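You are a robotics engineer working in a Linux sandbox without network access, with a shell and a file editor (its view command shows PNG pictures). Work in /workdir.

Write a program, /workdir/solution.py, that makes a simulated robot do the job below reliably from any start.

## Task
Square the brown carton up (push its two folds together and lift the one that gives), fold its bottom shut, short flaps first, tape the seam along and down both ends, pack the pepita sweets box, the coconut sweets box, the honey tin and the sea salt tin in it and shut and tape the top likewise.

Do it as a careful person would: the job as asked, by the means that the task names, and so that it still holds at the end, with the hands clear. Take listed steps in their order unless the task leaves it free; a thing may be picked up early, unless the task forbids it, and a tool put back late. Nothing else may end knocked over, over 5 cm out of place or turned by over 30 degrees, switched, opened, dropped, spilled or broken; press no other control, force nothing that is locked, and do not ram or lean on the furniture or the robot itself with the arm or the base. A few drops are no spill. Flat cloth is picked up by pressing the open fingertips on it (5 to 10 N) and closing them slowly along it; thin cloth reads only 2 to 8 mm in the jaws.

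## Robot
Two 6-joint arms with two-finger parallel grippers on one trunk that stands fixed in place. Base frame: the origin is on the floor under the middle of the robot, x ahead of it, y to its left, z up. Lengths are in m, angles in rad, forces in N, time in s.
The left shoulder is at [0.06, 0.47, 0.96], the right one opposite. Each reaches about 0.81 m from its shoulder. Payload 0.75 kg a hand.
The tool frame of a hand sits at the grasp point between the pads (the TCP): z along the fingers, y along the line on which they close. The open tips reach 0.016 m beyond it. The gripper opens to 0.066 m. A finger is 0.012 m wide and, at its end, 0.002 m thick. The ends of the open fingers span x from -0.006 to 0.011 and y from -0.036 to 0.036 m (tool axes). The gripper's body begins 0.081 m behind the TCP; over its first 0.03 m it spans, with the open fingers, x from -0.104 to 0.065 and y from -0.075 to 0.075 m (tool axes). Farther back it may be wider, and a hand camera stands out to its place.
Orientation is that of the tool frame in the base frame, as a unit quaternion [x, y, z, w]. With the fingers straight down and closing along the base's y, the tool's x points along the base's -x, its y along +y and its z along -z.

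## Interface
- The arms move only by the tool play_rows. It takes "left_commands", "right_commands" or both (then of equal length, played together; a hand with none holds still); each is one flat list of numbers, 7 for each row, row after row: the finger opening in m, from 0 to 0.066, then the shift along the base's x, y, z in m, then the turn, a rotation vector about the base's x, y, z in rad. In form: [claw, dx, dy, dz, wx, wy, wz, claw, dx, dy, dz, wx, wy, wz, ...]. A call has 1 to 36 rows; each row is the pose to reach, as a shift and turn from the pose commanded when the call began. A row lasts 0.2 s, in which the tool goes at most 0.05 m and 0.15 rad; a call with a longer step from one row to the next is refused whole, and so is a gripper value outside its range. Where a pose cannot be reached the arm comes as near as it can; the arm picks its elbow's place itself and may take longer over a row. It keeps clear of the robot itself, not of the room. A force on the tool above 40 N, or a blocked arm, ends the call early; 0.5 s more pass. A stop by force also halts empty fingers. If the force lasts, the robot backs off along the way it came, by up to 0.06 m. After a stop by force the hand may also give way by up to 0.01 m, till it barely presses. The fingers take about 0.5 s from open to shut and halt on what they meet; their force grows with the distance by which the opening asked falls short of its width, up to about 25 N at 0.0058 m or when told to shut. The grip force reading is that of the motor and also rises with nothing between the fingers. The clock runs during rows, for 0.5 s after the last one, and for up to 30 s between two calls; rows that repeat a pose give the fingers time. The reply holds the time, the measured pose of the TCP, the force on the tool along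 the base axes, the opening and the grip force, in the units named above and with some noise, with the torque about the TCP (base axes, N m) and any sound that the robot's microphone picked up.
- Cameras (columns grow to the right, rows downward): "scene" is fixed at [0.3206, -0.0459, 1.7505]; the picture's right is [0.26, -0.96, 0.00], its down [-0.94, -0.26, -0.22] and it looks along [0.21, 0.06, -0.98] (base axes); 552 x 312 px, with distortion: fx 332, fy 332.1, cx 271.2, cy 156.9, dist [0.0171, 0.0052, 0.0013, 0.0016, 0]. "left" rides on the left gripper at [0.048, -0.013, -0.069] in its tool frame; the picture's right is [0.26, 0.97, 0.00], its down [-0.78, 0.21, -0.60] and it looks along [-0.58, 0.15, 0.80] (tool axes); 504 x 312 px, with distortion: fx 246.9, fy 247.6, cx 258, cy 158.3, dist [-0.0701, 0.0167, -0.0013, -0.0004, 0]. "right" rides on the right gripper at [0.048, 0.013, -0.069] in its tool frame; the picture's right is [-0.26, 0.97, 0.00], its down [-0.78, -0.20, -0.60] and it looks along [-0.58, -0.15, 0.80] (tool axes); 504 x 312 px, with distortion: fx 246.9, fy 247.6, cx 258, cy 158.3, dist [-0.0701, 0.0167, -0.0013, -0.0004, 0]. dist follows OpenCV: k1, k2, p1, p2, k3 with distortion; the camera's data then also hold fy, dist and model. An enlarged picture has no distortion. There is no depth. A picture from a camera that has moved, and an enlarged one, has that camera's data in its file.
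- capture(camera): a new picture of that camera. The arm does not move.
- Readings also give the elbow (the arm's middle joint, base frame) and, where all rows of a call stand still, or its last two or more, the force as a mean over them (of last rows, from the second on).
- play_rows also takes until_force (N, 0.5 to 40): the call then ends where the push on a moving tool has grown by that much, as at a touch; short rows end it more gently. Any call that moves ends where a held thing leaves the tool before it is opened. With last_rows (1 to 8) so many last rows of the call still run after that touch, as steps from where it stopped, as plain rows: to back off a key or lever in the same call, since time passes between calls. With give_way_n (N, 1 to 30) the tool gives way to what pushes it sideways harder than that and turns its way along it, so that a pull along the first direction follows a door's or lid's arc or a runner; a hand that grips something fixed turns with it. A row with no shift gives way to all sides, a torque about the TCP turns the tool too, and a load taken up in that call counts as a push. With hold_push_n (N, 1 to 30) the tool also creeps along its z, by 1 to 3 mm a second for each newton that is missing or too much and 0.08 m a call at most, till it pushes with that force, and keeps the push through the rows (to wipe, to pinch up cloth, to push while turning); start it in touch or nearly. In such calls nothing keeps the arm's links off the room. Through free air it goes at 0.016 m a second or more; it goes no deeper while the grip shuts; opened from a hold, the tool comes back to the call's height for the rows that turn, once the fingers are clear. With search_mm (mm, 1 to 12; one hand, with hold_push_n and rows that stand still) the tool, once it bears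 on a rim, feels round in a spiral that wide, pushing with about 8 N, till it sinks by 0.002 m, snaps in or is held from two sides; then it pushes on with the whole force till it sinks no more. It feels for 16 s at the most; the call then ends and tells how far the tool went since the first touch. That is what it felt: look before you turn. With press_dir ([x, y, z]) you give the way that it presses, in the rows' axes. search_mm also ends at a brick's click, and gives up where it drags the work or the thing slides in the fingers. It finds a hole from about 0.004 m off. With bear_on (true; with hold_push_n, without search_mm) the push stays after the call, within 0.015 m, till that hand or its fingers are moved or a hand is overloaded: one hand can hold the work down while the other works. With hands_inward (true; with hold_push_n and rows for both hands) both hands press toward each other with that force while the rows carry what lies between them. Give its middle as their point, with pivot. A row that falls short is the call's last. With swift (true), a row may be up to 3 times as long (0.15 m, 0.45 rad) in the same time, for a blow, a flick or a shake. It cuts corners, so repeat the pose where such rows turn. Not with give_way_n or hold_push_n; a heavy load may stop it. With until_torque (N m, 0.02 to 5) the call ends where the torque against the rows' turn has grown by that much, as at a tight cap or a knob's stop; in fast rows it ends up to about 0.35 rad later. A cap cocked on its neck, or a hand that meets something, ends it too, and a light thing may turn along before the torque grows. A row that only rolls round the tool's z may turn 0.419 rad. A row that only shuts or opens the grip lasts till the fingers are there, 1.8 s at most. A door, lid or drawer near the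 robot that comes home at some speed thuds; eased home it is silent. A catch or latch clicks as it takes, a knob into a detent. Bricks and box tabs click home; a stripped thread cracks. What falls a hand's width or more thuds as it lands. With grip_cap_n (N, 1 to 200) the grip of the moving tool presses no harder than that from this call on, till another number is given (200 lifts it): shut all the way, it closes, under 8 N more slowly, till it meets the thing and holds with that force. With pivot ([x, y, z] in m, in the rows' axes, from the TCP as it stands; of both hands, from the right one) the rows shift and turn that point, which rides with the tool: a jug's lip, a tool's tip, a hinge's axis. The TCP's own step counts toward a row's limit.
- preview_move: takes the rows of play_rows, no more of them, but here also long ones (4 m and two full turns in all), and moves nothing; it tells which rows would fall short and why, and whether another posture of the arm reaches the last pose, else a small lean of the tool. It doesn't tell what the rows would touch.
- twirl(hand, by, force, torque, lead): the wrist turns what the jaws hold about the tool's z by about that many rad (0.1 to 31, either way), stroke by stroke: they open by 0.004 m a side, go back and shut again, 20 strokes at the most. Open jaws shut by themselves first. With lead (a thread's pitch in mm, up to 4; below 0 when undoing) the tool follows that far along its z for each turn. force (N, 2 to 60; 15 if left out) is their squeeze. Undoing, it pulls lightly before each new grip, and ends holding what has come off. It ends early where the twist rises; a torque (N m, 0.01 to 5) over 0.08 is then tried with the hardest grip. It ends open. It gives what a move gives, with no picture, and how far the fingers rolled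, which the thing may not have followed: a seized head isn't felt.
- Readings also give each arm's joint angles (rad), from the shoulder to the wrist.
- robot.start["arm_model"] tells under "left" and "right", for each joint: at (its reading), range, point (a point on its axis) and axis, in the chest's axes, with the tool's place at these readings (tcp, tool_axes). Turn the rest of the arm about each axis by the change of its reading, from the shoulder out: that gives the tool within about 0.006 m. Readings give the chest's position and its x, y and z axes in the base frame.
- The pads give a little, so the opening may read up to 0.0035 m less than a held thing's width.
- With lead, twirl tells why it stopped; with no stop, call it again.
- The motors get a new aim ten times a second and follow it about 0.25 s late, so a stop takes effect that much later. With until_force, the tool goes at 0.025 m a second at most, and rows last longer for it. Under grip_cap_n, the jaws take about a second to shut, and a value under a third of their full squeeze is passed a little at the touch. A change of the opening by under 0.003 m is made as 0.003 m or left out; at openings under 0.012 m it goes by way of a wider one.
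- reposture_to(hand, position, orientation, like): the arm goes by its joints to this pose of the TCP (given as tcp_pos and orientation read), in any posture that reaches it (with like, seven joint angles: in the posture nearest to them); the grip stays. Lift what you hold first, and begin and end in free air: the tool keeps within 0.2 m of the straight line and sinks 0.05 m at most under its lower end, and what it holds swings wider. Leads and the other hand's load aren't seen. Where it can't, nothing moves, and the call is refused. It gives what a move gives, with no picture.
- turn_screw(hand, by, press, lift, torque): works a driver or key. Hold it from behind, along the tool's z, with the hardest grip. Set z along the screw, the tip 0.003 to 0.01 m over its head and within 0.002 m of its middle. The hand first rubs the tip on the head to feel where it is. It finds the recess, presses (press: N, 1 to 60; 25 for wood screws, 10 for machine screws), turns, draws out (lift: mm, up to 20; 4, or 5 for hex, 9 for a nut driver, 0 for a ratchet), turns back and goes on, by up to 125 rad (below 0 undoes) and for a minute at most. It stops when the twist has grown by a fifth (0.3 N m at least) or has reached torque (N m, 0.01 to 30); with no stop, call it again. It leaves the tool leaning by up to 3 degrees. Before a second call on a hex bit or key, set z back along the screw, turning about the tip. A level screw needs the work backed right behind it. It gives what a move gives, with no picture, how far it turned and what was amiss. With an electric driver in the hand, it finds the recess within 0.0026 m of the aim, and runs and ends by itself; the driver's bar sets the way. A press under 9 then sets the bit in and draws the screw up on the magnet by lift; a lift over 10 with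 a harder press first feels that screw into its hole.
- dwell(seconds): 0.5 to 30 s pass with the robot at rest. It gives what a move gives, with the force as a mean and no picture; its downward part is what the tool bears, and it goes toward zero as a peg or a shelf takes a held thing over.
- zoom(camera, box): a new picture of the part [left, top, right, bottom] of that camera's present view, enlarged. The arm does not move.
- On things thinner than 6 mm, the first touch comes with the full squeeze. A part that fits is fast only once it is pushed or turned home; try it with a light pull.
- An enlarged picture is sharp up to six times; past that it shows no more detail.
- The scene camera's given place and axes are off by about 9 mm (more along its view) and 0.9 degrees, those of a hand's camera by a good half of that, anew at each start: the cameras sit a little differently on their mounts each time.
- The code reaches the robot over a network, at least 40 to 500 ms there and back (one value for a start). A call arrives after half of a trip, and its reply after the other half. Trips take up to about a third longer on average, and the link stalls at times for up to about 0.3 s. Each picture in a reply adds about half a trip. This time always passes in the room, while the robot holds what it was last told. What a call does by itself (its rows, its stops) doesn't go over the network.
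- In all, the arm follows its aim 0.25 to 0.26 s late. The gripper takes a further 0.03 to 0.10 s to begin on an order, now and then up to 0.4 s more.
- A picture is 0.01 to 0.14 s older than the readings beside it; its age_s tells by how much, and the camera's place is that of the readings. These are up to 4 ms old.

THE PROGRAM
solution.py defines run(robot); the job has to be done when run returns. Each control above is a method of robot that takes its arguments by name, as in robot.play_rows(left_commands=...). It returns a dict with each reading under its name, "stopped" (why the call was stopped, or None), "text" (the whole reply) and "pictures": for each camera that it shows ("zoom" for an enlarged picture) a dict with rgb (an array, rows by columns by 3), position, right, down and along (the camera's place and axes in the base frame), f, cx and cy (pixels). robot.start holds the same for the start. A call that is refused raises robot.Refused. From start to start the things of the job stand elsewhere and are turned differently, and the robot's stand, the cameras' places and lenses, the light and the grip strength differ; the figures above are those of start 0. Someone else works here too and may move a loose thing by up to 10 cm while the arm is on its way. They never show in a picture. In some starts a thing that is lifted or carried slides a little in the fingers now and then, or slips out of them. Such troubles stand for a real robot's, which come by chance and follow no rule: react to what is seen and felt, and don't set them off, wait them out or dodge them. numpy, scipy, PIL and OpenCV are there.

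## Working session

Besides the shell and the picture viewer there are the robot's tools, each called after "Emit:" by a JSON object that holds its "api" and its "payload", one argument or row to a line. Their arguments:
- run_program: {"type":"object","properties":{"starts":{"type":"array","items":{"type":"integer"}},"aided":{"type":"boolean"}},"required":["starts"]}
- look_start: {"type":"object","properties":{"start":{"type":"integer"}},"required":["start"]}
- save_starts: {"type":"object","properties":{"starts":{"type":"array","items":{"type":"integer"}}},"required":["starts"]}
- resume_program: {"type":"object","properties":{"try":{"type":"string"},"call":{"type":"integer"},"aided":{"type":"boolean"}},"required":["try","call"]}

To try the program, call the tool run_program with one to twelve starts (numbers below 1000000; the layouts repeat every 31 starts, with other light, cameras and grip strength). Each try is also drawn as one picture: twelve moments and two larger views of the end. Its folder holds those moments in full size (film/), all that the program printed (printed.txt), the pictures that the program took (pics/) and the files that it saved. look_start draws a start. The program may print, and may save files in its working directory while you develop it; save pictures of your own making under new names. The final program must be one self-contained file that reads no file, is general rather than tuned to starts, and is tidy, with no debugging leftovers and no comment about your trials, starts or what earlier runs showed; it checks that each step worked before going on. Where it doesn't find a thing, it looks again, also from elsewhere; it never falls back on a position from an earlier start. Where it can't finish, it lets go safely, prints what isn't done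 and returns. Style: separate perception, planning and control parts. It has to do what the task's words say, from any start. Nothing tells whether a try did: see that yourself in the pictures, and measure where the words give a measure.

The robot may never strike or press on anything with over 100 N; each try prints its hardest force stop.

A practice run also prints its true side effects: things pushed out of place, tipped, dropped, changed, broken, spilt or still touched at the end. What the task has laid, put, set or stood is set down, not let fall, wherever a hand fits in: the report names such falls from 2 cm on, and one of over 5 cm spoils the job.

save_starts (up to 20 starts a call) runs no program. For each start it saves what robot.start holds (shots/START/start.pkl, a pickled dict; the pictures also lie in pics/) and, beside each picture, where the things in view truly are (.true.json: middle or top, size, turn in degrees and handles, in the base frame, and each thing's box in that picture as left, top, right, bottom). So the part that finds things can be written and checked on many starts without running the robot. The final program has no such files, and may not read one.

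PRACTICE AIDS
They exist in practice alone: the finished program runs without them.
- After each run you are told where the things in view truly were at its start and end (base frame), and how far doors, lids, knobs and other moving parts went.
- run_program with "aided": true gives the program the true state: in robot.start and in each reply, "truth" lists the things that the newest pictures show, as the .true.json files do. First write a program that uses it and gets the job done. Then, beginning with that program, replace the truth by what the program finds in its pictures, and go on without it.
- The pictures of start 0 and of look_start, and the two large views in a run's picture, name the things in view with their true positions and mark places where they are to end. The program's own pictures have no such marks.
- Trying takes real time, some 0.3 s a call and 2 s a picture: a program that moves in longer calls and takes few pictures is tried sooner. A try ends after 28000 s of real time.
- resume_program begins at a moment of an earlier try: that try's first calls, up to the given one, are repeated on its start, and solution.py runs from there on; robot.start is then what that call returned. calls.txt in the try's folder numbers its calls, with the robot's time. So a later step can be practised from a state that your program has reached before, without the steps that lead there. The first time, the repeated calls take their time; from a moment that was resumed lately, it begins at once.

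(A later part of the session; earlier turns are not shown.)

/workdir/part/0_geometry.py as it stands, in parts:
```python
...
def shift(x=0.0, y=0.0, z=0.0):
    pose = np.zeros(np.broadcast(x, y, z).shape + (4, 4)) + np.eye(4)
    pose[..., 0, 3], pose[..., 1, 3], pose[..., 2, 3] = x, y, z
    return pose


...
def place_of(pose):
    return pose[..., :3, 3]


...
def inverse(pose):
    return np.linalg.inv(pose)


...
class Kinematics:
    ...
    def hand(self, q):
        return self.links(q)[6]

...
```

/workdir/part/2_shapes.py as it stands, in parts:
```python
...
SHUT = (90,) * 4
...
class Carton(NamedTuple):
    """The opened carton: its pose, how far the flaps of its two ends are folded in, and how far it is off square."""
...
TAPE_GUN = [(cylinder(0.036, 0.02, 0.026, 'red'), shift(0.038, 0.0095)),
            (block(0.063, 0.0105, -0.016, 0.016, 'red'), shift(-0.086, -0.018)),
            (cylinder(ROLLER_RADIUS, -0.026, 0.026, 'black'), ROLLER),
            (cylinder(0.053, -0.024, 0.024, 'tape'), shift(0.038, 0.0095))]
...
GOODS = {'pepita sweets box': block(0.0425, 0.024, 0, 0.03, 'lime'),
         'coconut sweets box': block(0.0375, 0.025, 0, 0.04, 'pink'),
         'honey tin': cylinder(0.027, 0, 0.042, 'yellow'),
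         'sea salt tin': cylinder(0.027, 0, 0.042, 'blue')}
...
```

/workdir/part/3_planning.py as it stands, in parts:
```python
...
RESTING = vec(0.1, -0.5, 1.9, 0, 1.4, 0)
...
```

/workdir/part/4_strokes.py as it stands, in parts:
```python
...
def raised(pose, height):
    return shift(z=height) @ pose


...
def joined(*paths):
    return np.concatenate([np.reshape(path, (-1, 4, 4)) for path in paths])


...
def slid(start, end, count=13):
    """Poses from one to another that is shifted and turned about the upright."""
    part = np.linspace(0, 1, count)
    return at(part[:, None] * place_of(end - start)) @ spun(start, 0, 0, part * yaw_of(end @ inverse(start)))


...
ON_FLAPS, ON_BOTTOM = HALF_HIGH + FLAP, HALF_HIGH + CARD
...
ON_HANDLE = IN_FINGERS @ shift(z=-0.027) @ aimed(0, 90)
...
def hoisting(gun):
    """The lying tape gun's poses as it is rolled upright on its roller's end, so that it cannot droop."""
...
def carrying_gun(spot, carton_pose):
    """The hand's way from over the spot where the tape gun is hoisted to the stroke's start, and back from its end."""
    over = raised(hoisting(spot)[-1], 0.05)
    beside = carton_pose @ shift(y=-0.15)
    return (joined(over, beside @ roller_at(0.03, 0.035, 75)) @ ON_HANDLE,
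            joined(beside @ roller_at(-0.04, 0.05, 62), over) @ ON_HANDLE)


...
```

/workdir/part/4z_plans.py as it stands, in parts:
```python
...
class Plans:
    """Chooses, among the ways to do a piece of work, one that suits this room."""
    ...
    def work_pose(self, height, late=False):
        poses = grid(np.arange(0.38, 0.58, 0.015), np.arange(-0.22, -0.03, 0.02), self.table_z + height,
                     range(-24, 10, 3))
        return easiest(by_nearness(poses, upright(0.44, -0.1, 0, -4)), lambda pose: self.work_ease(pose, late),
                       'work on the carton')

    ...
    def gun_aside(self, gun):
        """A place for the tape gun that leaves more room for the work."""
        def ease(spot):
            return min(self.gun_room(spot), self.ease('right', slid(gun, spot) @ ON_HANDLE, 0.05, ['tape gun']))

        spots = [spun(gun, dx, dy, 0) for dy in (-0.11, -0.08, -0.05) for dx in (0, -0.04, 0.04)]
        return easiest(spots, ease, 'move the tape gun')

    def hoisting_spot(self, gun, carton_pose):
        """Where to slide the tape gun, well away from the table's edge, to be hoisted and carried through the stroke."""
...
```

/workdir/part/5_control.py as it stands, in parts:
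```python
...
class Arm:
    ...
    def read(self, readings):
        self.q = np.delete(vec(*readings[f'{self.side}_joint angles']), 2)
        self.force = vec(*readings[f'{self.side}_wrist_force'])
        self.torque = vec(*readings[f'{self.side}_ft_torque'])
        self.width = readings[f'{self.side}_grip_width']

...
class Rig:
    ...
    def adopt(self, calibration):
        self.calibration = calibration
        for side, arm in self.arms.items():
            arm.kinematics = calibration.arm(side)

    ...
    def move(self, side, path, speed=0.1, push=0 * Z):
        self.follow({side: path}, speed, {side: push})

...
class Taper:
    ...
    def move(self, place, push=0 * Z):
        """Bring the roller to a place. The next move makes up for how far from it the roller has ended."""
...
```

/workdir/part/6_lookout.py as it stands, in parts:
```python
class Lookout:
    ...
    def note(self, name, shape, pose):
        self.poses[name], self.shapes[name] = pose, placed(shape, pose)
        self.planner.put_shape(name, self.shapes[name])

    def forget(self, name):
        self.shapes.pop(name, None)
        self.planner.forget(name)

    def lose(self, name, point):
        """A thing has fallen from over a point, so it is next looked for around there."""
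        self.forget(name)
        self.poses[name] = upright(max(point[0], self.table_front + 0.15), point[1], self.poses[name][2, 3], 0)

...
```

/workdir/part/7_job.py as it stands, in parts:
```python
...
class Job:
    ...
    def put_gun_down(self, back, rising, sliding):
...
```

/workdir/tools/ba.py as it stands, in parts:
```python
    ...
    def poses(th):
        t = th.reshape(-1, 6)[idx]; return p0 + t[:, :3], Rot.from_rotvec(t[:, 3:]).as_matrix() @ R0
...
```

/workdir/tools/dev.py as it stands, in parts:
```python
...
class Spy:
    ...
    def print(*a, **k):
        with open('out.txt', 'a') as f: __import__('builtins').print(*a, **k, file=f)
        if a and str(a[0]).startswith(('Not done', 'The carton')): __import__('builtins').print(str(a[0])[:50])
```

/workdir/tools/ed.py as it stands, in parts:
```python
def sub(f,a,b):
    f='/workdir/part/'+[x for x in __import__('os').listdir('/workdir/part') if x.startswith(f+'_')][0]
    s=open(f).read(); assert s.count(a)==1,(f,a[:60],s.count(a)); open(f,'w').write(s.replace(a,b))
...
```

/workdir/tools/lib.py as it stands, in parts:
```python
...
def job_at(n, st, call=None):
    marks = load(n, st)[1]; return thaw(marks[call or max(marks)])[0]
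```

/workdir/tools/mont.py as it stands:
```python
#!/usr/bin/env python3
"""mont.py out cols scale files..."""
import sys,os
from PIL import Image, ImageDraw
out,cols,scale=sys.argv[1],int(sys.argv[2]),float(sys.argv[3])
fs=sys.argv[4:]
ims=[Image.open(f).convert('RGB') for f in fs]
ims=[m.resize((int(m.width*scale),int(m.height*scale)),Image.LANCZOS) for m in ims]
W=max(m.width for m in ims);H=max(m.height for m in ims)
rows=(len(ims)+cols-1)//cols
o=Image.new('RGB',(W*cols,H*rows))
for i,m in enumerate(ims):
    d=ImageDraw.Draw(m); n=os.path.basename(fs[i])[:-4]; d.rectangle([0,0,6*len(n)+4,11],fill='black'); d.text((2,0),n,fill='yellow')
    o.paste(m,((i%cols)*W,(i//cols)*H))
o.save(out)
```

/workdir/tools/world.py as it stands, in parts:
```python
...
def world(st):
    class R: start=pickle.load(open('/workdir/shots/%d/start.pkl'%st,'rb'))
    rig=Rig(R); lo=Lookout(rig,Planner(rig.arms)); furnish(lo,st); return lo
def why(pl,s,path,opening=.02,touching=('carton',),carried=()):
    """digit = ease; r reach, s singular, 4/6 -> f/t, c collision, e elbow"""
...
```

View /workdir/runs/104_start50/film.png

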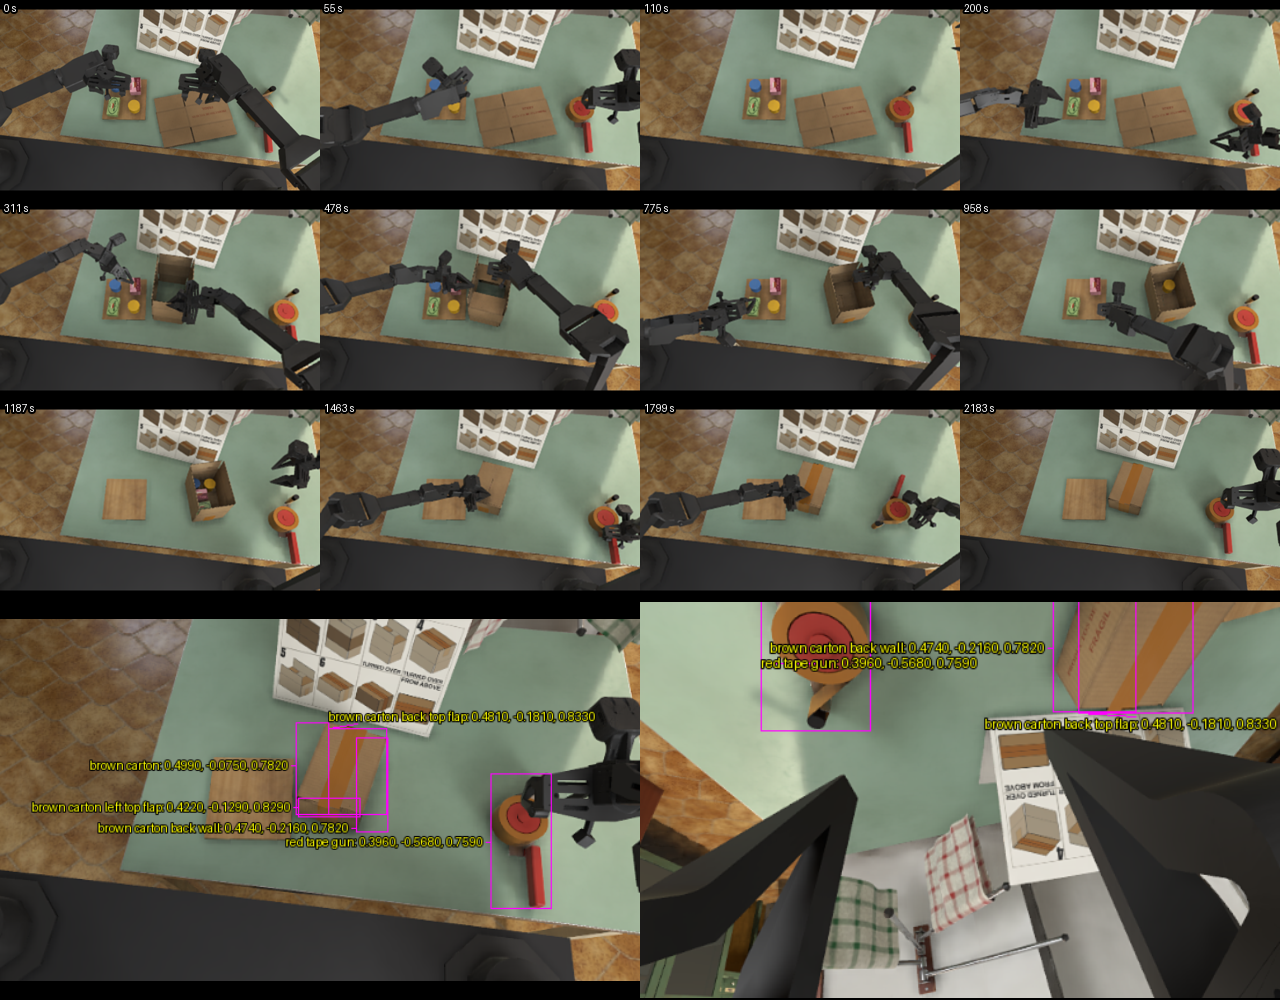

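```bash
cd /workdir; grep -n "def tape_seam" part/7_job.py; sed -n '/def fold_long_flaps/,/def put_gun_back/p' part/7_job.py | sed -n '25,140p'; grep -n "cannot reach" -B22 -A5 part/5_control.py | head -90; cat /tmp/mont.py; ls runs/104_start50/pics | grep png | awk -F_ '$1>=0' | sort -n | tail -130 | tr '\n' ' '
```

```text
328:    def tape_seam(self, way_aside):
        self.find_carton(['right'], 0.03)
        if min(self.carton.upper[LEFT::2]) < 68:
            raise Setback('a long flap has sprung open')
        return way_aside

    def tape_seam(self, way_aside):
        taper = Taper(self.lookout, self.carton.pose, self.setbacks)
        try:
            self.use_gun(taper, self.carton.pose @ way_aside)
        except Slip:
            print('The tape gun has slipped from the hand.')
            self.gun_fallen = True
            self.lookout.lose('tape gun', place_of(self.right.pose))
            self.withdraw()
            for find in (self.find_released_carton, self.find_gun):
                with contextlib.suppress(Setback):
                    find()
            self.withdraw()
        self.strips += taper.parted
        whole = taper.parted and (taper.unbroken or self.strips > 1)      # a second strip need only mend the first
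        if not whole and not (self.strips and self.setbacks > 3):         # at the last, the look at it decides
            raise Setback('the strip of tape is not whole')
        self.find_carton()
        if not self.lookout.sees_tape(self.carton):
            raise Setback('the tape has gaps')

    def use_gun(self, taper, way_aside):
        """Take up the tape gun, lay a strip and put the gun down, the last also after a setback."""
        pose, gun = self.carton.pose, self.find_gun()
        spot = self.plans.hoisting_spot(gun, pose)
        sliding, rising = slid(gun, spot) @ ON_HANDLE, hoisting(spot) @ ON_HANDLE
        there, back = carrying_gun(spot, pose)
        self.grasp('right', 'tape gun', joined(sliding, rising, there, pose @ taping(), back), 0.05, 0.024)
        self.lookout.forget('tape gun')
        self.rig.move('right', sliding)
        self.bear_gun(0.4, rising[:-1])
        self.bear_gun(1, joined(rising[-1], there))
        mark('hoisted')  # dev
        try:
            if self.lookout.gun_slide():
                raise Setback('the tape gun has slid in the fingers')
            self.lay_tape(taper, way_aside)
        except Slip:
            raise
        except Setback as setback:
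            print(f'Setback: {setback}')
            self.bear_gun(1, raised(self.right.goal, max(back[0, 2, 3] - self.right.goal[2, 3], 0.01)))
        self.rig.move('left', raised(self.left.goal, 0.06))
        self.put_gun_down(back, rising, sliding)
        self.lookout.note('tape gun', TAPE_GUN, gun)

    def put_gun_down(self, back, rising, sliding):
        def slide():
            return inverse(ON_HANDLE) @ shift(-self.lookout.gun_slide()) @ ON_HANDLE

        self.bear_gun(1, back @ slide())
        lying = joined(rising[::-1], sliding[::-1]) @ slide()
        self.bear_gun(1, lying[0])
        self.bear_gun(0.4, lying[1:len(rising) - 1])
        self.bear_gun(0, lying[len(rising) - 1:])
        self.let_go('right', 0.05)

    def lay_tape(self, taper, way_aside):
        legs = self.plans.tape_legs(self.carton.pose)
        print('flat', legs['down'][0][2], end=' ')  # dev
        if abs(taper.line_up(legs['beside'])) > 8 and self.setbacks < 2:
            raise Setback('the tape gun hangs askew')
        taper.line_up(legs['to the far wall'], swivel=1.3, lean=7)
        taper.roll(legs['up'], -X, 5.4)
        taper.line_up(legs['to the top'])
        taper.roll(legs['over'], -Z, 8.3)
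        self.rig.move('left', self.left.goal)
        self.rig.move('left', way_aside, 0.06)
        taper.roll(legs['along'], -Z, 8.3)
        taper.roll_out(legs['to the edge'], 8.3)
        taper.line_up(legs['to the near wall'])
        taper.roll(legs['down'], X, 5.4)
        taper.cut(legs['cut'])
        taper.fly(legs['off'], joined_on=False)

    def put_gun_back(self):
40-    @property
41-    def goal(self):
42-        return self.kinematics.hand(self.goal_q)
43-
44-    def balls(self):
45-        return self.kinematics.balls(self.q, self.width, self.carried)
46-
47-    def tool_pose(self, q):
48-        return self.nominal.hand(q) @ inverse(FINGERTIPS)
49-
50-    def postures_at(self, poses):
51-        """The postures that reach the poses with the wrist bent as it is now."""
52-        both = self.kinematics.postures(poses)
53-        return both[np.abs(both[:, 0] - self.goal_q).sum(1).argmin()]
54-
55-    def first_in_reach(self, poses):
56-        q = self.postures_at(joined(self.goal, poses))[1:]
57-        return poses[((q > JOINT_LOW + 0.06) & (q < JOINT_HIGH - 0.06) & (np.abs(q - self.goal_q) < 3)).all(1).argmax()]
58-
59-    def postures_along(self, path):
60-        q = self.postures_at(path)
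61-        if not ((q[1:] > JOINT_LOW) & (q[1:] < JOINT_HIGH) & (np.abs(np.diff(q, axis=0)) < 1)).all():
62:            raise Setback(f'the {self.side} hand cannot reach')
63-        return q[1:]
64-
65-    def orders(self, postures, pushes):
66-        """The tool poses to command so that the arm goes through the postures, pushing with these forces."""
67-        links = self.kinematics.links(postures)
import sys,glob,os
from PIL import Image, ImageDraw
run,lo,hi,kind=sys.argv[1],int(sys.argv[2]),int(sys.argv[3]),sys.argv[4]
fs=sorted((int(os.path.basename(f).split('_')[0]),f) for f in glob.glob(f'/workdir/runs/{run}/pics/*{kind}*.png'))
fs=[f for f in fs if lo<=f[0]<=hi]; W,H=440,250; cols=4
o=Image.new('RGB',(W*cols,H*((len(fs)+cols-1)//cols)))
for i,(n,f) in enumerate(fs):
    m=Image.open(f).convert('RGB').resize((W,H)); ImageDraw.Draw(m).text((3,3),os.path.basename(f),fill=(255,255,0)); o.paste(m,(W*(i%cols),H*(i//cols)))
o.save('/tmp/mont.png'); print(len(fs))
693_left.png 694_zoom.png 703_left.png 704_zoom.png 706_left.png 707_zoom.png 719_right.png 720_zoom.png 723_right.png 724_zoom.png 729_right.png 730_zoom.png 734_zoom.png 747_right.png 748_zoom.png 751_right.png 752_zoom.png 755_left.png 758_right.png 759_zoom.png 763_right.png 764_zoom.png 775_left.png 778_right.png 779_zoom.png 785_zoom.png 797_left.png 802_right.png 803_zoom.png 810_zoom.png 824_left.png 827_right.png 828_zoom.png 833_right.png 834_zoom.png 851_left.png 855_right.png 856_zoom.png 865_right.png 866_zoom.png 916_right.png 917_zoom.png 920_right.png 921_zoom.png 927_right.png 928_zoom.png 935_right.png 936_zoom.png 938_zoom.png 944_zoom.png 961_zoom.png 986_zoom.png 1006_right.png 1007_zoom.png 1009_right.png 1010_zoom.png 1019_left.png 1022_right.png 1023_zoom.png 1054_right.png 1055_zoom.png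 1058_right.png 1059_zoom.png 1062_right.png 1063_zoom.png 1066_right.png 1067_zoom.png 1070_right.png 1071_zoom.png 1080_left.png 1084_right.png 1085_zoom.png 1088_left.png 1091_right.png 1092_zoom.png 1120_right.png 1121_zoom.png 1124_right.png 1125_zoom.png 1128_right.png 1129_zoom.png 1132_right.png 1133_zoom.png 1139_right.png 1140_zoom.png 1153_left.png 1156_right.png 1157_zoom.png 1186_right.png 1187_zoom.png 1190_right.png 1191_zoom.png 1194_right.png 1195_zoom.png 1198_right.png 1199_zoom.png 1203_right.png 1204_zoom.png 1207_right.png 1208_zoom.png 1214_right.png 1215_zoom.png 1229_right.png 1230_zoom.png 1233_right.png 1234_zoom.png 1237_right.png 1238_zoom.png 1248_right.png 1249_zoom.png 1251_zoom.png 1257_zoom.png 1274_zoom.png 1297_zoom.png 1317_right.png 1318_zoom.png 1321_right.png 1322_zoom.png 1331_left.png 1334_right.png 1335_zoom.png 1338_left.png 1341_right.png 1342_zoom.png 1345_right.png 1346_zoom.png 1351_right.png 1352_zoom.png 1361_right.png 1362_zoom.png 
```

```bash
cd /workdir; python3 /tmp/mont.py 104_start50 930 1130 zoom
```

```text
18
```

View /tmp/mont.png

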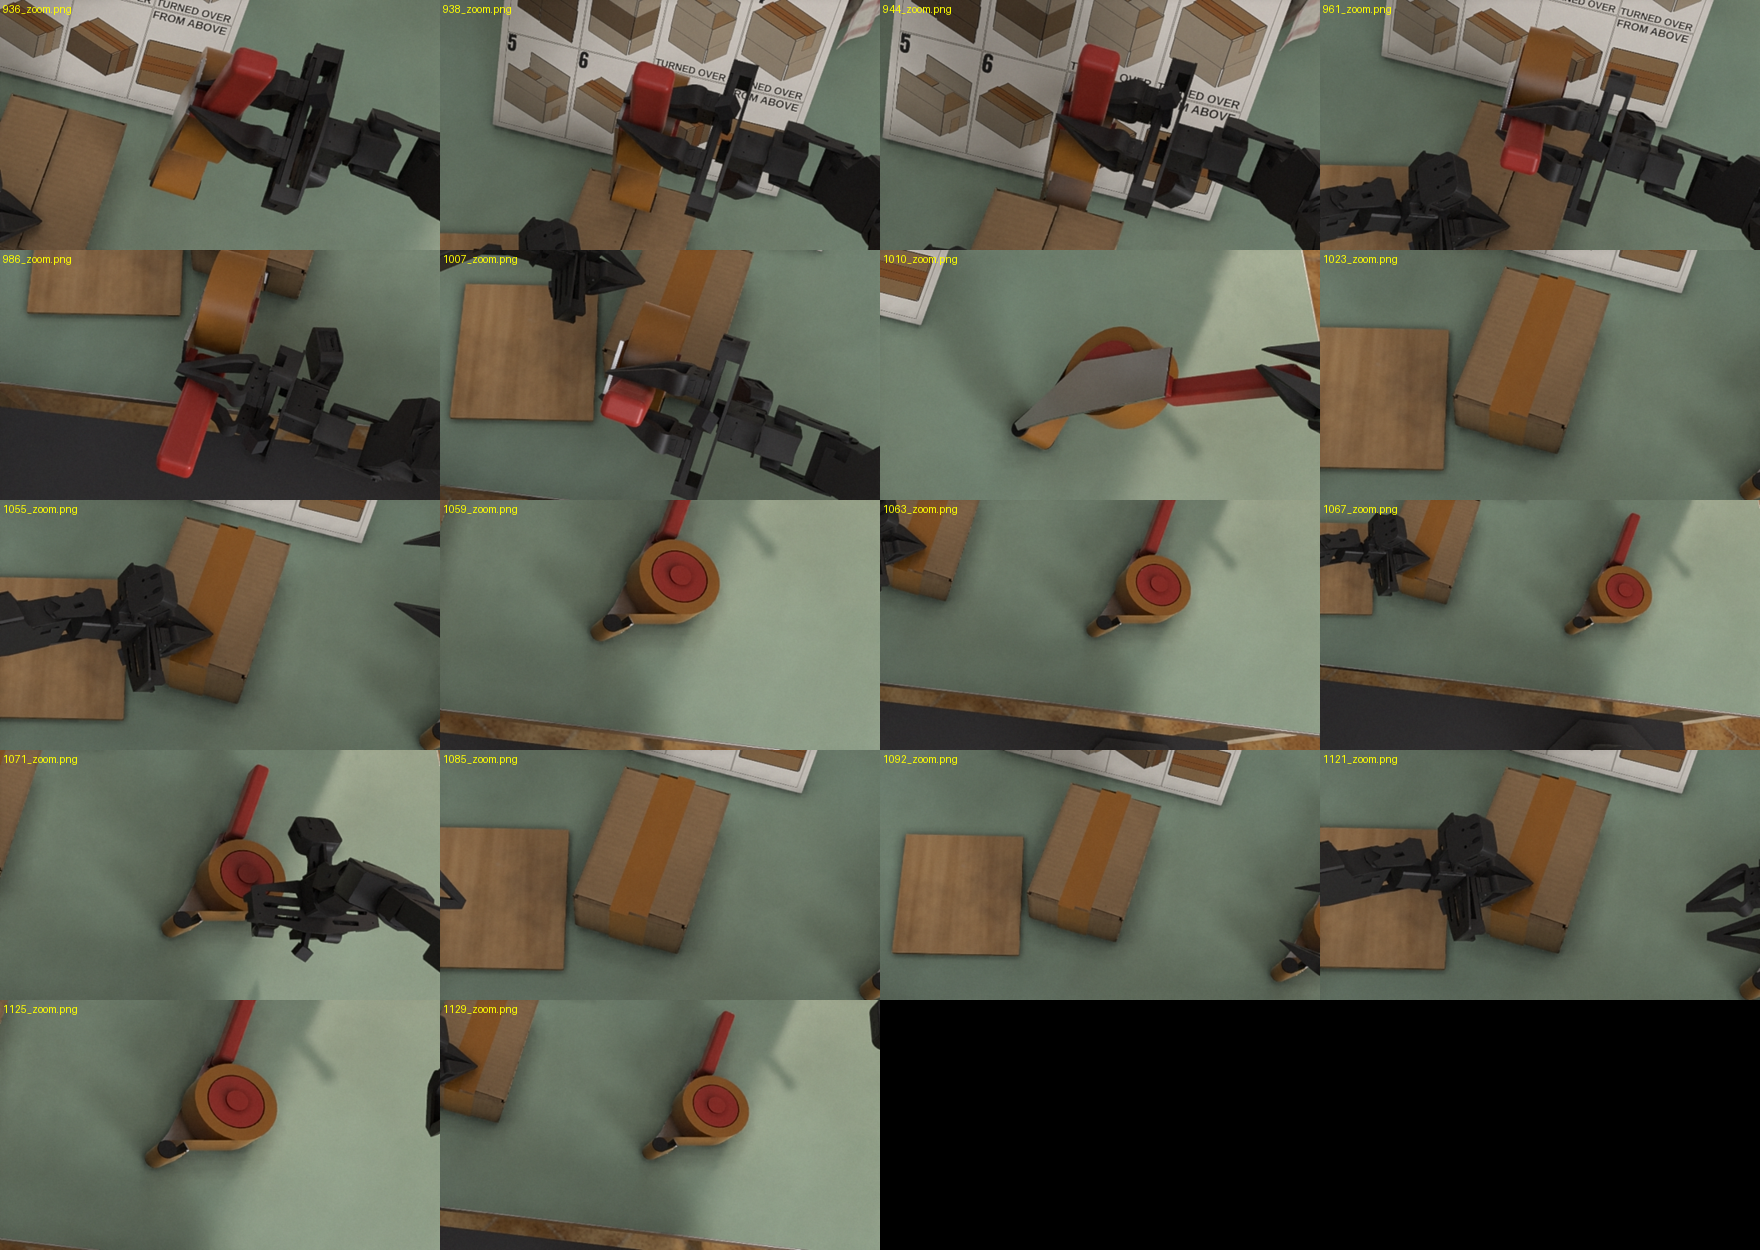

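```bash
cd /workdir; sed -n '/^def hoisting/,/^def tape_legs/p' part/4_strokes.py | head -50; grep -n "^def raised" -A4 part/0_geometry.py; sed -n '/    def gun_slide/,/^$/p' part/6_lookout.py; sed -n '/^def gun_slide/,/^def /p' part/*.py | head -30; sed -n '/def hoisting_spot/,/def righting_gun/p' part/4z_plans.py | tail -12
cat > /tmp/pd.py <<'EOF'
exec(open('/workdir/tools/world.py').read())
cal=job_at(90,33).rig.calibration
for st in (19,12,3,8,2,14,5,24,22,27):
    lo=world(st); lo.rig.adopt(cal); pl=lo.planner; P=Plans(pl,.73,lo.table_front)
    for a in lo.rig.arms.values(): a.q=a.goal_q=RESTING
    gun=P.gun_aside(lo.poses['tape gun']); lo.note('tape gun',TAPE_GUN,gun)
    for n in GOODS: lo.forget(n)
    pose=P.work_pose(ON_BOTTOM); C=Carton(pose,lower=SHUT,upper=SHUT); lo.note('carton',C.shape,pose)
    spot=P.hoisting_spot(gun,pose); sliding,rising=slid(gun,spot)@ON_HANDLE,hoisting(spot)@ON_HANDLE
    there,back=carrying_gun(spot,pose); lying=joined(rising[::-1],sliding[::-1]); o=[]
    for s in (0,.03,.06,.09):
        S=inverse(ON_HANDLE)@shift(-s)@ON_HANDLE
        def up(p): return raised(p,(p@S-p)[...,2,3])
        o.append(''.join(why(pl,'right',p,.03,['tape gun']) for p in (back@S,lying@S))+'/'+''.join(why(pl,'right',p,.03,['tape gun']) for p in (up(back),up(lying))))
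    print(st,o,(place_of(lying@S-lying)[[0,-1]]*100).round().tolist(),(place_of(spot-gun)*100).round())
EOF
tools/mk; python3 /tmp/pd.py
```

```text
def hoisting(gun):
    """The lying tape gun's poses as it is rolled upright on its roller's end, so that it cannot droop."""
    roll = np.r_[0:85:7, 90]
    turns = about_x(roll) @ about_z(-np.interp(roll, (0, 40, 90), (0, 45, 70)))
    foot = ROLLER @ shift(z=-GUN_HALF_THICK)
    lift = ROLLER_RADIUS * length(turns[:, :2, 2]) + 0.04 * (roll == 90)
    return gun @ foot @ shift(z=lift) @ turns @ inverse(foot)


# For each of the tape gun's rests: by how much it may be rolled on, so that it tips over toward its plate.
TIPPING = {'plate': [0], 'belly': [-50, -42], 'hub': [82, 75], 'back': [50, 42], 'nose': [55, 42]}


def atop_gun(resting, azimuth, pitch):
    """The fingertips on top of a fallen tape gun's roll: astride of the hub's boss, if that points up."""
    tape, own = TAPE_GUN[3]
    top = np.r_[place_of(resting @ own)[:2], moved(resting @ own, tape.corners)[:, 2].max() + 0.004]
    return at(top) @ aimed(azimuth, pitch) @ shift(z=0.006)


def righting(gun, rest, spot, tip, hand):
    """A hand's path as it holds the handle of a tape gun in one of its rests, slides it to a spot and tips it."""
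    own = GUN_RESTS[rest]
    held = own @ IN_FINGERS @ shift(-0.05 if rest == 'nose' else -0.015)
    hold = inverse(own) @ at(place_of(held)) @ hand @ shift(z=0.012)
    return joined(slid(gun, spot) @ own, spot @ grounded(about_x(np.linspace(0, tip, 7)) @ own)) @ hold


def roller_at(x, z, pitch):
    """The tape gun's pose in the carton's frame, its roller at x along the seam and z over the shut face."""
    y = np.interp(x, (-0.11, -0.09), (0.004, 0))      # on the near wall the roller is forced to the right
    return shift(x, y, z + HALF_HIGH + 0.003) @ about_y(pitch) @ about_x(90) @ inverse(ROLLER)


def tape_legs(flatter=0):
    def gun_slide(self):
        """How far the tape gun has slid along its handle, if that is more than it gives anyway."""
        slide = gun_slide(self.rig.view('right'), self.rig.arms['right'].pose @ inverse(ON_HANDLE))
        with contextlib.suppress(Unseen):
            slide = max(slide, self.gun_give(np.arange(0, 0.11, 0.02))[2])
        print('slide %.0f' % (slide * 1e3), end=' ')  # dev
        return slide * (slide > 0.035)

def gun_slide(view, gun):
    """How far the tape gun has slid at the least, as the holding hand's own camera shows by the handle's end."""
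    pixels = np.mgrid[8:view.size[0]:16, 8:view.size[1]:16].reshape(2, -1).T
    points = moved(view.pose, np.c_[view.slopes(pixels), np.ones(len(pixels))])
    red = sampled(view.colour('red'), pixels[None])[0]
    handle, own = TAPE_GUN[1]

    def misfit(give):
        return np.abs(np.isfinite(handle.entry(gun @ given_way(*give) @ own, view.eye, points)) - red).mean() + give[2]

    return min(itertools.product((-8, 0, 8), [0], np.arange(0, 0.11, 0.01), (-0.003, 0, 0.003),
                                 np.arange(-0.01, 0.028, 0.004)), key=misfit)[2]


BOARD_HEIGHT = 0.008
BOARD = [(block(0.105, 0.1, 0, BOARD_HEIGHT, 'card'), np.eye(4))]
GOODS = {'pepita sweets box': block(0.0425, 0.024, 0, 0.03, 'lime'),
         'coconut sweets box': block(0.0375, 0.025, 0, 0.04, 'pink'),
         'honey tin': cylinder(0.027, 0, 0.042, 'yellow'),
         'sea salt tin': cylinder(0.027, 0, 0.042, 'blue')}


def yaws_of(name):
            yield self.gun_room(slid(gun, spot, 4)[1:])
            yield self.ease('right', joined(slid(gun, spot), hoisting(spot)) @ ON_HANDLE, 0.03, ['tape gun'])
            yield 2 * self.ease('right', there, 0.03, ['tape gun'], CARRIED_GUN)
            yield 2 * self.ease('right', back, 0.03, ['tape gun'], CARRIED_GUN)
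            yield 4 * self.ease('right', joined(hoisting(spot) @ ON_HANDLE, there, carton_pose @ taping(), back),
                                0.03, ['tape gun', 'carton'])

        spots = grid(np.arange(0.34, 0.59, 0.04), np.arange(-0.68, -0.35, 0.04), gun[2, 3], (-30, -15, 0, 15))
        return easiest(by_nearness(spots, upright(gun[0, 3], -0.52, 0, 0)), lambda spot: least(eases(spot)),
                       'take up the tape gun')

    def righting_gun(self, gun, rest, place):
19 ['89/89', '89/89', '78/78', '77/78'] [[-3.0, 1.0, 8.0], [-9.0, 0.0, 0.0]] [ 2. 20.  0.]
12 ['99/99', '99/99', '99/99', '99/99'] [[-3.0, 2.0, 8.0], [-9.0, -0.0, 0.0]] [1. 9. 0.]
3 ['99/99', '99/99', '99/99', '99/99'] [[-3.0, 2.0, 8.0], [-9.0, -1.0, 0.0]] [-3.  5.  0.]
8 ['98/98', '99/99', '99/99', '99/99'] [[-3.0, 1.0, 8.0], [-9.0, 0.0, 0.0]] [ 2. 22.  0.]
2 ['99/99', '99/99', '99/99', '99/99'] [[-3.0, 2.0, 8.0], [-9.0, -0.0, 0.0]] [-3.  6.  0.]
14 ['99/99', '99/99', '99/99', '99/99'] [[-3.0, 2.0, 8.0], [-9.0, -1.0, 0.0]] [-4. 14.  0.]
5 ['99/99', '99/99', '99/99', '99/99'] [[-3.0, 2.0, 8.0], [-9.0, 0.0, 0.0]] [ 1. 16.  0.]
24 ['99/99', '99/99', '89/99', '89/99'] [[-3.0, 1.0, 8.0], [-9.0, 0.0, 0.0]] [-2. 17.  0.]
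22 ['99/99', '99/99', '99/99', '99/99'] [[-3.0, 2.0, 8.0], [-9.0, -0.0, 0.0]] [-1. 12.  0.]
27 ['99/99', '99/99', '99/99', '99/99'] [[-3.0, 2.0, 8.0], [-9.0, 1.0, 0.0]] [ 0. 19.  0.]
```

```bash
cd /workdir; cat > /tmp/e3.py <<'EOF'
exec(open('/workdir/tools/ed.py').read())
sub('7','''        except Slip:
            print('The tape gun has slipped from the hand.')
            self.gun_fallen = True
            self.lookout.lose(''','''        except Setback as setback:
            if not self.gun_astray:
                raise
            print(f'Setback with the tape gun in hand: {setback}')
            self.lookout.lose(''')
sub('7','''        self.lookout.forget('tape gun')
        self.rig.move('right', sliding)
''','''        self.lookout.forget('tape gun')
        self.gun_astray = True
        self.rig.move('right', sliding)
''')
sub('7','''        self.put_gun_down(back, rising, sliding)
        self.lookout.note('tape gun', TAPE_GUN, gun)
''','''        self.put_gun_down(back, rising, sliding)
        self.gun_astray = False
        self.lookout.note('tape gun', TAPE_GUN, gun)
''')
sub('6',"        return slide * (slide > 0.035)\n","        return min(slide, 0.1) * (slide > 0.035)\n")
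EOF
python3 /tmp/e3.py; sed -i 's/gun_fallen/gun_astray/g' part/7_job.py; grep -n "gun_astray\|gun_fallen" part/*.py tools/*.py tools/dry | cut -c1-140; grep -n "class Slip" -B8 -A3 part/*.py | head -30; sed -n '/    def tape_seam/,/    def put_gun_down/p' part/7_job.py
```

```text
part/7_job.py:16:        self.gun_astray = False
part/7_job.py:105:        if not self.gun_astray:
part/7_job.py:109:        self.gun_astray = True
part/7_job.py:113:                self.gun_astray = False
part/7_job.py:333:            if not self.gun_astray:
part/7_job.py:358:        self.gun_astray = True
part/7_job.py:374:        self.gun_astray = False
part/7_job.py:468:        if self.gun_astray:
tools/dev.py:115:Arm.contact = (0, 0, 0); Job.setbacks = Job.strips = 0; Job.gun_fallen = False
part/5_control.py-1-# ======================================================================================================
part/5_control.py-2-# Control
part/5_control.py-3-# ======================================================================================================
part/5_control.py-4-
part/5_control.py:5:class Slip(Setback):
part/5_control.py-6-    """What a hand held has left it."""
part/5_control.py-7-
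part/5_control.py-8-
    def tape_seam(self, way_aside):
        taper = Taper(self.lookout, self.carton.pose, self.setbacks)
        try:
            self.use_gun(taper, self.carton.pose @ way_aside)
        except Setback as setback:
            if not self.gun_astray:
                raise
            print(f'Setback with the tape gun in hand: {setback}')
            self.lookout.lose('tape gun', place_of(self.right.pose))
            self.withdraw()
            for find in (self.find_released_carton, self.find_gun):
                with contextlib.suppress(Setback):
                    find()
            self.withdraw()
        self.strips += taper.parted
        whole = taper.parted and (taper.unbroken or self.strips > 1)      # a second strip need only mend the first
        if not whole and not (self.strips and self.setbacks > 3):         # at the last, the look at it decides
            raise Setback('the strip of tape is not whole')
        self.find_carton()
        if not self.lookout.sees_tape(self.carton):
            raise Setback('the tape has gaps')

    def use_gun(self, taper, way_aside):
        """Take up the tape gun, lay a strip and put the gun down, the last also after a setback."""
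        pose, gun = self.carton.pose, self.find_gun()
        spot = self.plans.hoisting_spot(gun, pose)
        sliding, rising = slid(gun, spot) @ ON_HANDLE, hoisting(spot) @ ON_HANDLE
        there, back = carrying_gun(spot, pose)
        self.grasp('right', 'tape gun', joined(sliding, rising, there, pose @ taping(), back), 0.05, 0.024)
        self.lookout.forget('tape gun')
        self.gun_astray = True
        self.rig.move('right', sliding)
        self.bear_gun(0.4, rising[:-1])
        self.bear_gun(1, joined(rising[-1], there))
        mark('hoisted')  # dev
        try:
            if self.lookout.gun_slide():
                raise Setback('the tape gun has slid in the fingers')
            self.lay_tape(taper, way_aside)
        except Slip:
            raise
        except Setback as setback:
            print(f'Setback: {setback}')
            self.bear_gun(1, raised(self.right.goal, max(back[0, 2, 3] - self.right.goal[2, 3], 0.01)))
        self.rig.move('left', raised(self.left.goal, 0.06))
        self.put_gun_down(back, rising, sliding)
        self.gun_astray = False
        self.lookout.note('tape gun', TAPE_GUN, gun)

    def put_gun_down(self, back, rising, sliding):
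```

```bash
cd /workdir; cat > /tmp/e4.py <<'EOF'
exec(open('/workdir/tools/ed.py').read())
sub('7','''            if not self.gun_astray:
                raise
            print(f'Setback with the tape gun in hand: {setback}')
''','''            if 'tape gun' in self.lookout.shapes:      # it had not been taken up yet
                raise
            print(f'Setback with the tape gun in hand: {setback}')
            self.gun_astray = True
''')
sub('7','''        self.gun_astray = True
        self.rig.move('right', sliding)
''','''        self.rig.move('right', sliding)
''')
sub('7','''        self.gun_astray = False
        self.lookout.note('tape gun', TAPE_GUN, gun)
''','''        self.lookout.note('tape gun', TAPE_GUN, gun)
''')
EOF
python3 /tmp/e4.py; sed -i 's/gun_astray/gun_fallen/g' part/7_job.py; tools/mk; (timeout 500 tools/dry 3 > /tmp/d3.txt 2>&1 &) ; timeout 500 tools/dry 14 > /tmp/d14.txt 2>&1; sleep 5; tail -2 /tmp/d3.txt /tmp/d14.txt 2>/dev/null || (tail -n 2 /tmp/d3.txt; tail -n 2 /tmp/d14.txt); tools/mk final; awk 'length>124' solution.py | wc -l; python3 -m pyflakes solution.py 2>/dev/null | head; rm -rf backup/part_106; cp -r part backup/part_106; cp solution.py backup/solution_106.py; diff backup/solution_103.py solution.py | grep -c '^[<>]'
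```

```text
The carton is packed and taped shut.
calls 697 t 1228
The carton is packed and taped shut.
calls 713 t 1256
0
94
```

Emit:
{"api": "run_program", "payload": {
  "starts": [34,38,42,74]
}}

```text
start 34: the program ran to its end; ended at 1408 s after 997 calls; force stops 0; side effects: none; picture: runs/106_start34/film.png
truly, at the start (base frame, m): brown carton middle [0.478, -0.071, 0.732], turned -83.0 degrees; pepita sweets box middle [0.519, 0.235, 0.753], turned 77.0 degrees; brown carton inside top [0.434, -0.077, 0.803], turned -83.0 degrees; coconut sweets box middle [0.63, 0.325, 0.758], turned 85.0 degrees; honey tin middle [0.614, 0.221, 0.759], turned 81.0 degrees; sea salt tin middle [0.535, 0.339, 0.759], turned 81.0 degrees; brown carton left bottom flap middle [0.392, -0.052, 0.738], turned to 0.0 degrees (shut 90.0, open 0.0); brown carton front bottom flap middle [0.392, -0.082, 0.732], turned to 0.0 degrees (shut 90.0, open 0.0); brown carton left wall middle [0.474, -0.042, 0.738], turned to 2.0 degrees (shut 90.0, open 0.0); brown carton back bottom flap middle [0.409, -0.221, 0.741], turned to 0.0 degrees (shut 90.0, open 0.0); brown carton back wall middle [0.495, -0.21, 0.741], turned to 178.0 degrees (shut 90.0, open 0.0); brown carton left top flap middle [0.556, -0.031, 0.738], turned to 0.0 degrees (shut 90.0, open 0.0); brown carton front top flap middle [0.564, -0.061, 0.732], turned to 0.0 degrees (shut 90.0, open 0.0); parts board middle [0.574, 0.278, 0.734], turned 81.0 degrees; brown carton back top flap middle [0.581, -0.2, 0.741], turned to 0.0 degrees (shut 90.0, open 0.0)
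truly, at the end (base frame, m): brown carton middle [0.499, -0.026, 0.782], turned -6.0 degrees; red tape gun middle [0.572, -0.462, 0.759], turned 6.0 degrees; brown carton back top flap middle [0.494, -0.134, 0.833], turned to 90.3 degrees (shut 90.0, open 0.0)
truly, parts that move: brown carton left bottom flap turns from 90 (shut) to 0 (open) degrees: 0 at the start, -0.2 to 96.2 on the way, 89.7 at the end; brown carton front bottom flap turns from 90 (shut) to 0 (open) degrees: 0 at the start, -1.5 to 90.4 on the way, 90 at the end; brown carton left wall turns from 90 (shut) to 0 (open) degrees: 2 at the start, 2 to 135 on the way, 87.2 at the end; brown carton back bottom flap turns from 90 (shut) to 0 (open) degrees: 0 at the start, 0 to 90.4 on the way, 90 at the end; brown carton back wall turns from 90 (shut) to 0 (open) degrees: 178 at the start, 45 to 178 on the way, 92.8 at the end; brown carton left top flap turns from 90 (shut) to 0 (open) degrees: 0 at the start, 0 to 149.8 on the way, 90.1 at the end; brown carton front top flap turns from 90 (shut) to 0 (open) degrees: 0 at the start, -0.3 to 90.3 on the way, 90.3 at the end; brown carton back top flap turns from 90 (shut) to 0 (open) degrees: 0 at the start, -3.5 to 90.4 on the way, 90.3 at the end
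Done: find the things
Done: make room
Done: square the carton up
Done: stand it up
Done: shut and tape its bottom
Done: turn it over
Done: move it to be packed
Done: pack the honey tin
Done: pack the sea salt tin
Done: pack the coconut sweets box
Done: pack the pepita sweets box
Done: shut and tape its top
Done: put the tape gun back
The carton is packed and taped shut.

start 38: the program ran to its end; ended at 1573 s after 973 calls; force stops 0; side effects: none; picture: runs/106_start38/film.png
truly, at the start (base frame, m): pepita sweets box middle [0.399, 0.127, 0.753], turned 62.0 degrees; brown carton inside top [0.287, -0.117, 0.803], turned -92.0 degrees; coconut sweets box middle [0.53, 0.183, 0.758], turned 70.0 degrees; honey tin middle [0.486, 0.087, 0.759], turned 66.0 degrees; sea salt tin middle [0.442, 0.223, 0.759], turned 66.0 degrees; brown carton left wall middle [0.333, -0.088, 0.738], turned to 2.0 degrees (shut 90.0, open 0.0); parts board middle [0.463, 0.153, 0.734], turned 66.0 degrees; brown carton left bottom flap middle [0.25, -0.085, 0.738], turned to 0.0 degrees (shut 90.0, open 0.0); brown carton front bottom flap middle [0.245, -0.115, 0.732], turned to 0.0 degrees (shut 90.0, open 0.0); brown carton left top flap middle [0.415, -0.092, 0.738], turned to 0.0 degrees (shut 90.0, open 0.0); brown carton front top flap middle [0.418, -0.122, 0.732], turned to 0.0 degrees (shut 90.0, open 0.0); brown carton back wall middle [0.326, -0.258, 0.741], turned to 178.0 degrees (shut 90.0, open 0.0); brown carton back bottom flap middle [0.24, -0.255, 0.741], turned to 0.0 degrees (shut 90.0, open 0.0); brown carton back top flap middle [0.412, -0.262, 0.741], turned to 0.0 degrees (shut 90.0, open 0.0); carton leaflet middle [0.74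, -0.095, 0.863], turned -88.0 degrees
truly, at the end (base frame, m): brown carton middle [0.486, -0.028, 0.782], turned -10.0 degrees; red tape gun middle [0.43, -0.565, 0.759], turned 8.0 degrees; brown carton back top flap middle [0.473, -0.135, 0.833], turned to 90.2 degrees (shut 90.0, open 0.0)
truly, parts that move: brown carton left wall turns from 90 (shut) to 0 (open) degrees: 2 at the start, 2 to 135 on the way, 87.8 at the end; brown carton left bottom flap turns from 90 (shut) to 0 (open) degrees: 0 at the start, -0.2 to 98.7 on the way, 89.7 at the end; brown carton front bottom flap turns from 90 (shut) to 0 (open) degrees: 0 at the start, 0 to 90.5 on the way, 90 at the end; brown carton left top flap turns from 90 (shut) to 0 (open) degrees: 0 at the start, 0 to 143.8 on the way, 89.9 at the end; brown carton front top flap turns from 90 (shut) to 0 (open) degrees: 0 at the start, -0.7 to 90.3 on the way, 90 at the end; brown carton back wall turns from 90 (shut) to 0 (open) degrees: 178 at the start, 45 to 178 on the way, 92.2 at the end; brown carton back bottom flap turns from 90 (shut) to 0 (open) degrees: 0 at the start, 0 to 90.4 on the way, 90 at the end; brown carton back top flap turns from 90 (shut) to 0 (open) degrees: 0 at the start, -4 to 90.3 on the way, 90.2 at the end
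Done: find the things
Done: make room
Done: square the carton up
Done: stand it up
Done: shut and tape its bottom
Done: turn it over
Done: move it to be packed
Done: pack the honey tin
Done: pack the sea salt tin
Done: pack the coconut sweets box
Done: pack the pepita sweets box
Done: shut and tape its top
Done: put the tape gun back
The carton is packed and taped shut.

start 42: the program ran to its end; ended at 1439 s after 932 calls; force stops 0; side effects: none; picture: runs/106_start42/film.png
truly, at the start (base frame, m): brown carton middle [0.39, -0.21, 0.732], turned -90.0 degrees; pepita sweets box middle [0.44, 0.055, 0.753], turned 137.0 degrees; brown carton inside top [0.345, -0.21, 0.803], turned -90.0 degrees; coconut sweets box middle [0.418, 0.196, 0.758], turned 145.0 degrees; honey tin middle [0.5, 0.13, 0.759], turned 141.0 degrees; sea salt tin middle [0.358, 0.121, 0.759], turned 141.0 degrees; brown carton left wall middle [0.39, -0.18, 0.738], turned to 2.0 degrees (shut 90.0, open 0.0); brown carton left bottom flap middle [0.308, -0.18, 0.738], turned to 0.0 degrees (shut 90.0, open 0.0); brown carton left top flap middle [0.472, -0.18, 0.738], turned to 0.0 degrees (shut 90.0, open 0.0); brown carton front bottom flap middle [0.304, -0.21, 0.732], turned to 0.0 degrees (shut 90.0, open 0.0); brown carton front top flap middle [0.476, -0.21, 0.732], turned to 0.0 degrees (shut 90.0, open 0.0); brown carton back wall middle [0.39, -0.35, 0.741], turned to 178.0 degrees (shut 90.0, open 0.0); brown carton back bottom flap middle [0.304, -0.35, 0.741], turned to 0.0 degrees (shut 90.0, open 0.0); brown carton back top flap middle [0.476, -0.35, 0.741], turned to 0.0 degrees (shut 90.0, open 0.0); parts board middle [0.431, 0.124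, 0.734], turned 141.0 degrees; carton leaflet middle [0.72, -0.18, 0.863], turned -90.0 degrees
truly, at the end (base frame, m): brown carton middle [0.472, -0.028, 0.782], turned -4.0 degrees; red tape gun middle [0.43, -0.591, 0.759], turned 0.0 degrees; brown carton back top flap middle [0.471, -0.136, 0.833], turned to 90.3 degrees (shut 90.0, open 0.0)
truly, parts that move: brown carton left wall turns from 90 (shut) to 0 (open) degrees: 2 at the start, 2 to 135 on the way, 87.4 at the end; brown carton left bottom flap turns from 90 (shut) to 0 (open) degrees: 0 at the start, 0 to 95.3 on the way, 89.7 at the end; brown carton left top flap turns from 90 (shut) to 0 (open) degrees: 0 at the start, 0 to 149.2 on the way, 89.9 at the end; brown carton front bottom flap turns from 90 (shut) to 0 (open) degrees: 0 at the start, 0 to 90.3 on the way, 90 at the end; brown carton front top flap turns from 90 (shut) to 0 (open) degrees: 0 at the start, 0 to 90.3 on the way, 89.9 at the end; brown carton back wall turns from 90 (shut) to 0 (open) degrees: 178 at the start, 45 to 178 on the way, 92.6 at the end; brown carton back bottom flap turns from 90 (shut) to 0 (open) degrees: 0 at the start, 0 to 90.4 on the way, 90 at the end; brown carton back top flap turns from 90 (shut) to 0 (open) degrees: 0 at the start, -4.4 to 90.4 on the way, 90.3 at the end
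Done: find the things
Done: make room
Done: square the carton up
Done: stand it up
Done: shut and tape its bottom
Done: turn it over
Done: move it to be packed
Done: pack the honey tin
Done: pack the sea salt tin
Done: pack the coconut sweets box
Done: pack the pepita sweets box
Done: shut and tape its top
Done: put the tape gun back
The carton is packed and taped shut.

start 74: the program ran to its end; ended at 1636 s after 1107 calls; force stops 0; side effects: none; picture: runs/106_start74/film.png
truly, at the start (base frame, m): brown carton middle [0.48, -0.094, 0.732], turned -69.0 degrees; pepita sweets box middle [0.614, 0.282, 0.753], turned -115.0 degrees; brown carton inside top [0.438, -0.111, 0.803], turned -69.0 degrees; coconut sweets box middle [0.486, 0.219, 0.758], turned -107.0 degrees; honey tin middle [0.524, 0.317, 0.759], turned -111.0 degrees; sea salt tin middle [0.576, 0.184, 0.759], turned -111.0 degrees; brown carton left bottom flap middle [0.392, -0.097, 0.738], turned to 0.0 degrees (shut 90.0, open 0.0); brown carton front bottom flap middle [0.399, -0.126, 0.732], turned to 0.0 degrees (shut 90.0, open 0.0); brown carton left wall middle [0.469, -0.066, 0.738], turned to 2.0 degrees (shut 90.0, open 0.0); brown carton left top flap middle [0.545, -0.036, 0.738], turned to 0.0 degrees (shut 90.0, open 0.0); brown carton back bottom flap middle [0.451, -0.256, 0.741], turned to 0.0 degrees (shut 90.0, open 0.0); brown carton front top flap middle [0.56, -0.063, 0.732], turned to 0.0 degrees (shut 90.0, open 0.0); parts board middle [0.551, 0.253, 0.734], turned -111.0 degrees; brown carton back wall middle [0.531, -0.225, 0.741], turned to 178.0 degrees (shut 90.0, open 0.0); brown carton back top flap middle [0.611, -0.193, 0.741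], turned to 0.0 degrees (shut 90.0, open 0.0)
truly, at the end (base frame, m): brown carton middle [0.488, -0.03, 0.782], turned -8.0 degrees; red tape gun middle [0.54, -0.515, 0.759], turned 1.0 degrees; brown carton back top flap middle [0.477, -0.138, 0.833], turned to 90.3 degrees (shut 90.0, open 0.0)
truly, parts that move: brown carton left bottom flap turns from 90 (shut) to 0 (open) degrees: 0 at the start, -0.2 to 96.1 on the way, 89.7 at the end; brown carton front bottom flap turns from 90 (shut) to 0 (open) degrees: 0 at the start, -1.4 to 90.3 on the way, 90 at the end; brown carton left wall turns from 90 (shut) to 0 (open) degrees: 2 at the start, 2 to 135 on the way, 88 at the end; brown carton left top flap turns from 90 (shut) to 0 (open) degrees: 0 at the start, 0 to 149.6 on the way, 90 at the end; brown carton back bottom flap turns from 90 (shut) to 0 (open) degrees: 0 at the start, 0 to 90.4 on the way, 90 at the end; brown carton front top flap turns from 90 (shut) to 0 (open) degrees: 0 at the start, -0.3 to 90.3 on the way, 90.3 at the end; brown carton back wall turns from 90 (shut) to 0 (open) degrees: 178 at the start, 45 to 178 on the way, 92 at the end; brown carton back top flap turns from 90 (shut) to 0 (open) degrees: 0 at the start, -4.3 to 90.4 on the way, 90.3 at the end
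Done: find the things
Done: make room
Done: square the carton up
Done: stand it up
Done: shut and tape its bottom
Done: turn it over
Done: move it to be packed
Done: pack the honey tin
Setback: the sea salt tin has been moved
Done: pack the sea salt tin
Done: pack the coconut sweets box
Done: pack the pepita sweets box
Setback: the strip of tape is not whole
Done: shut and tape its top
Done: put the tape gun back
The carton is packed and taped shut.
```

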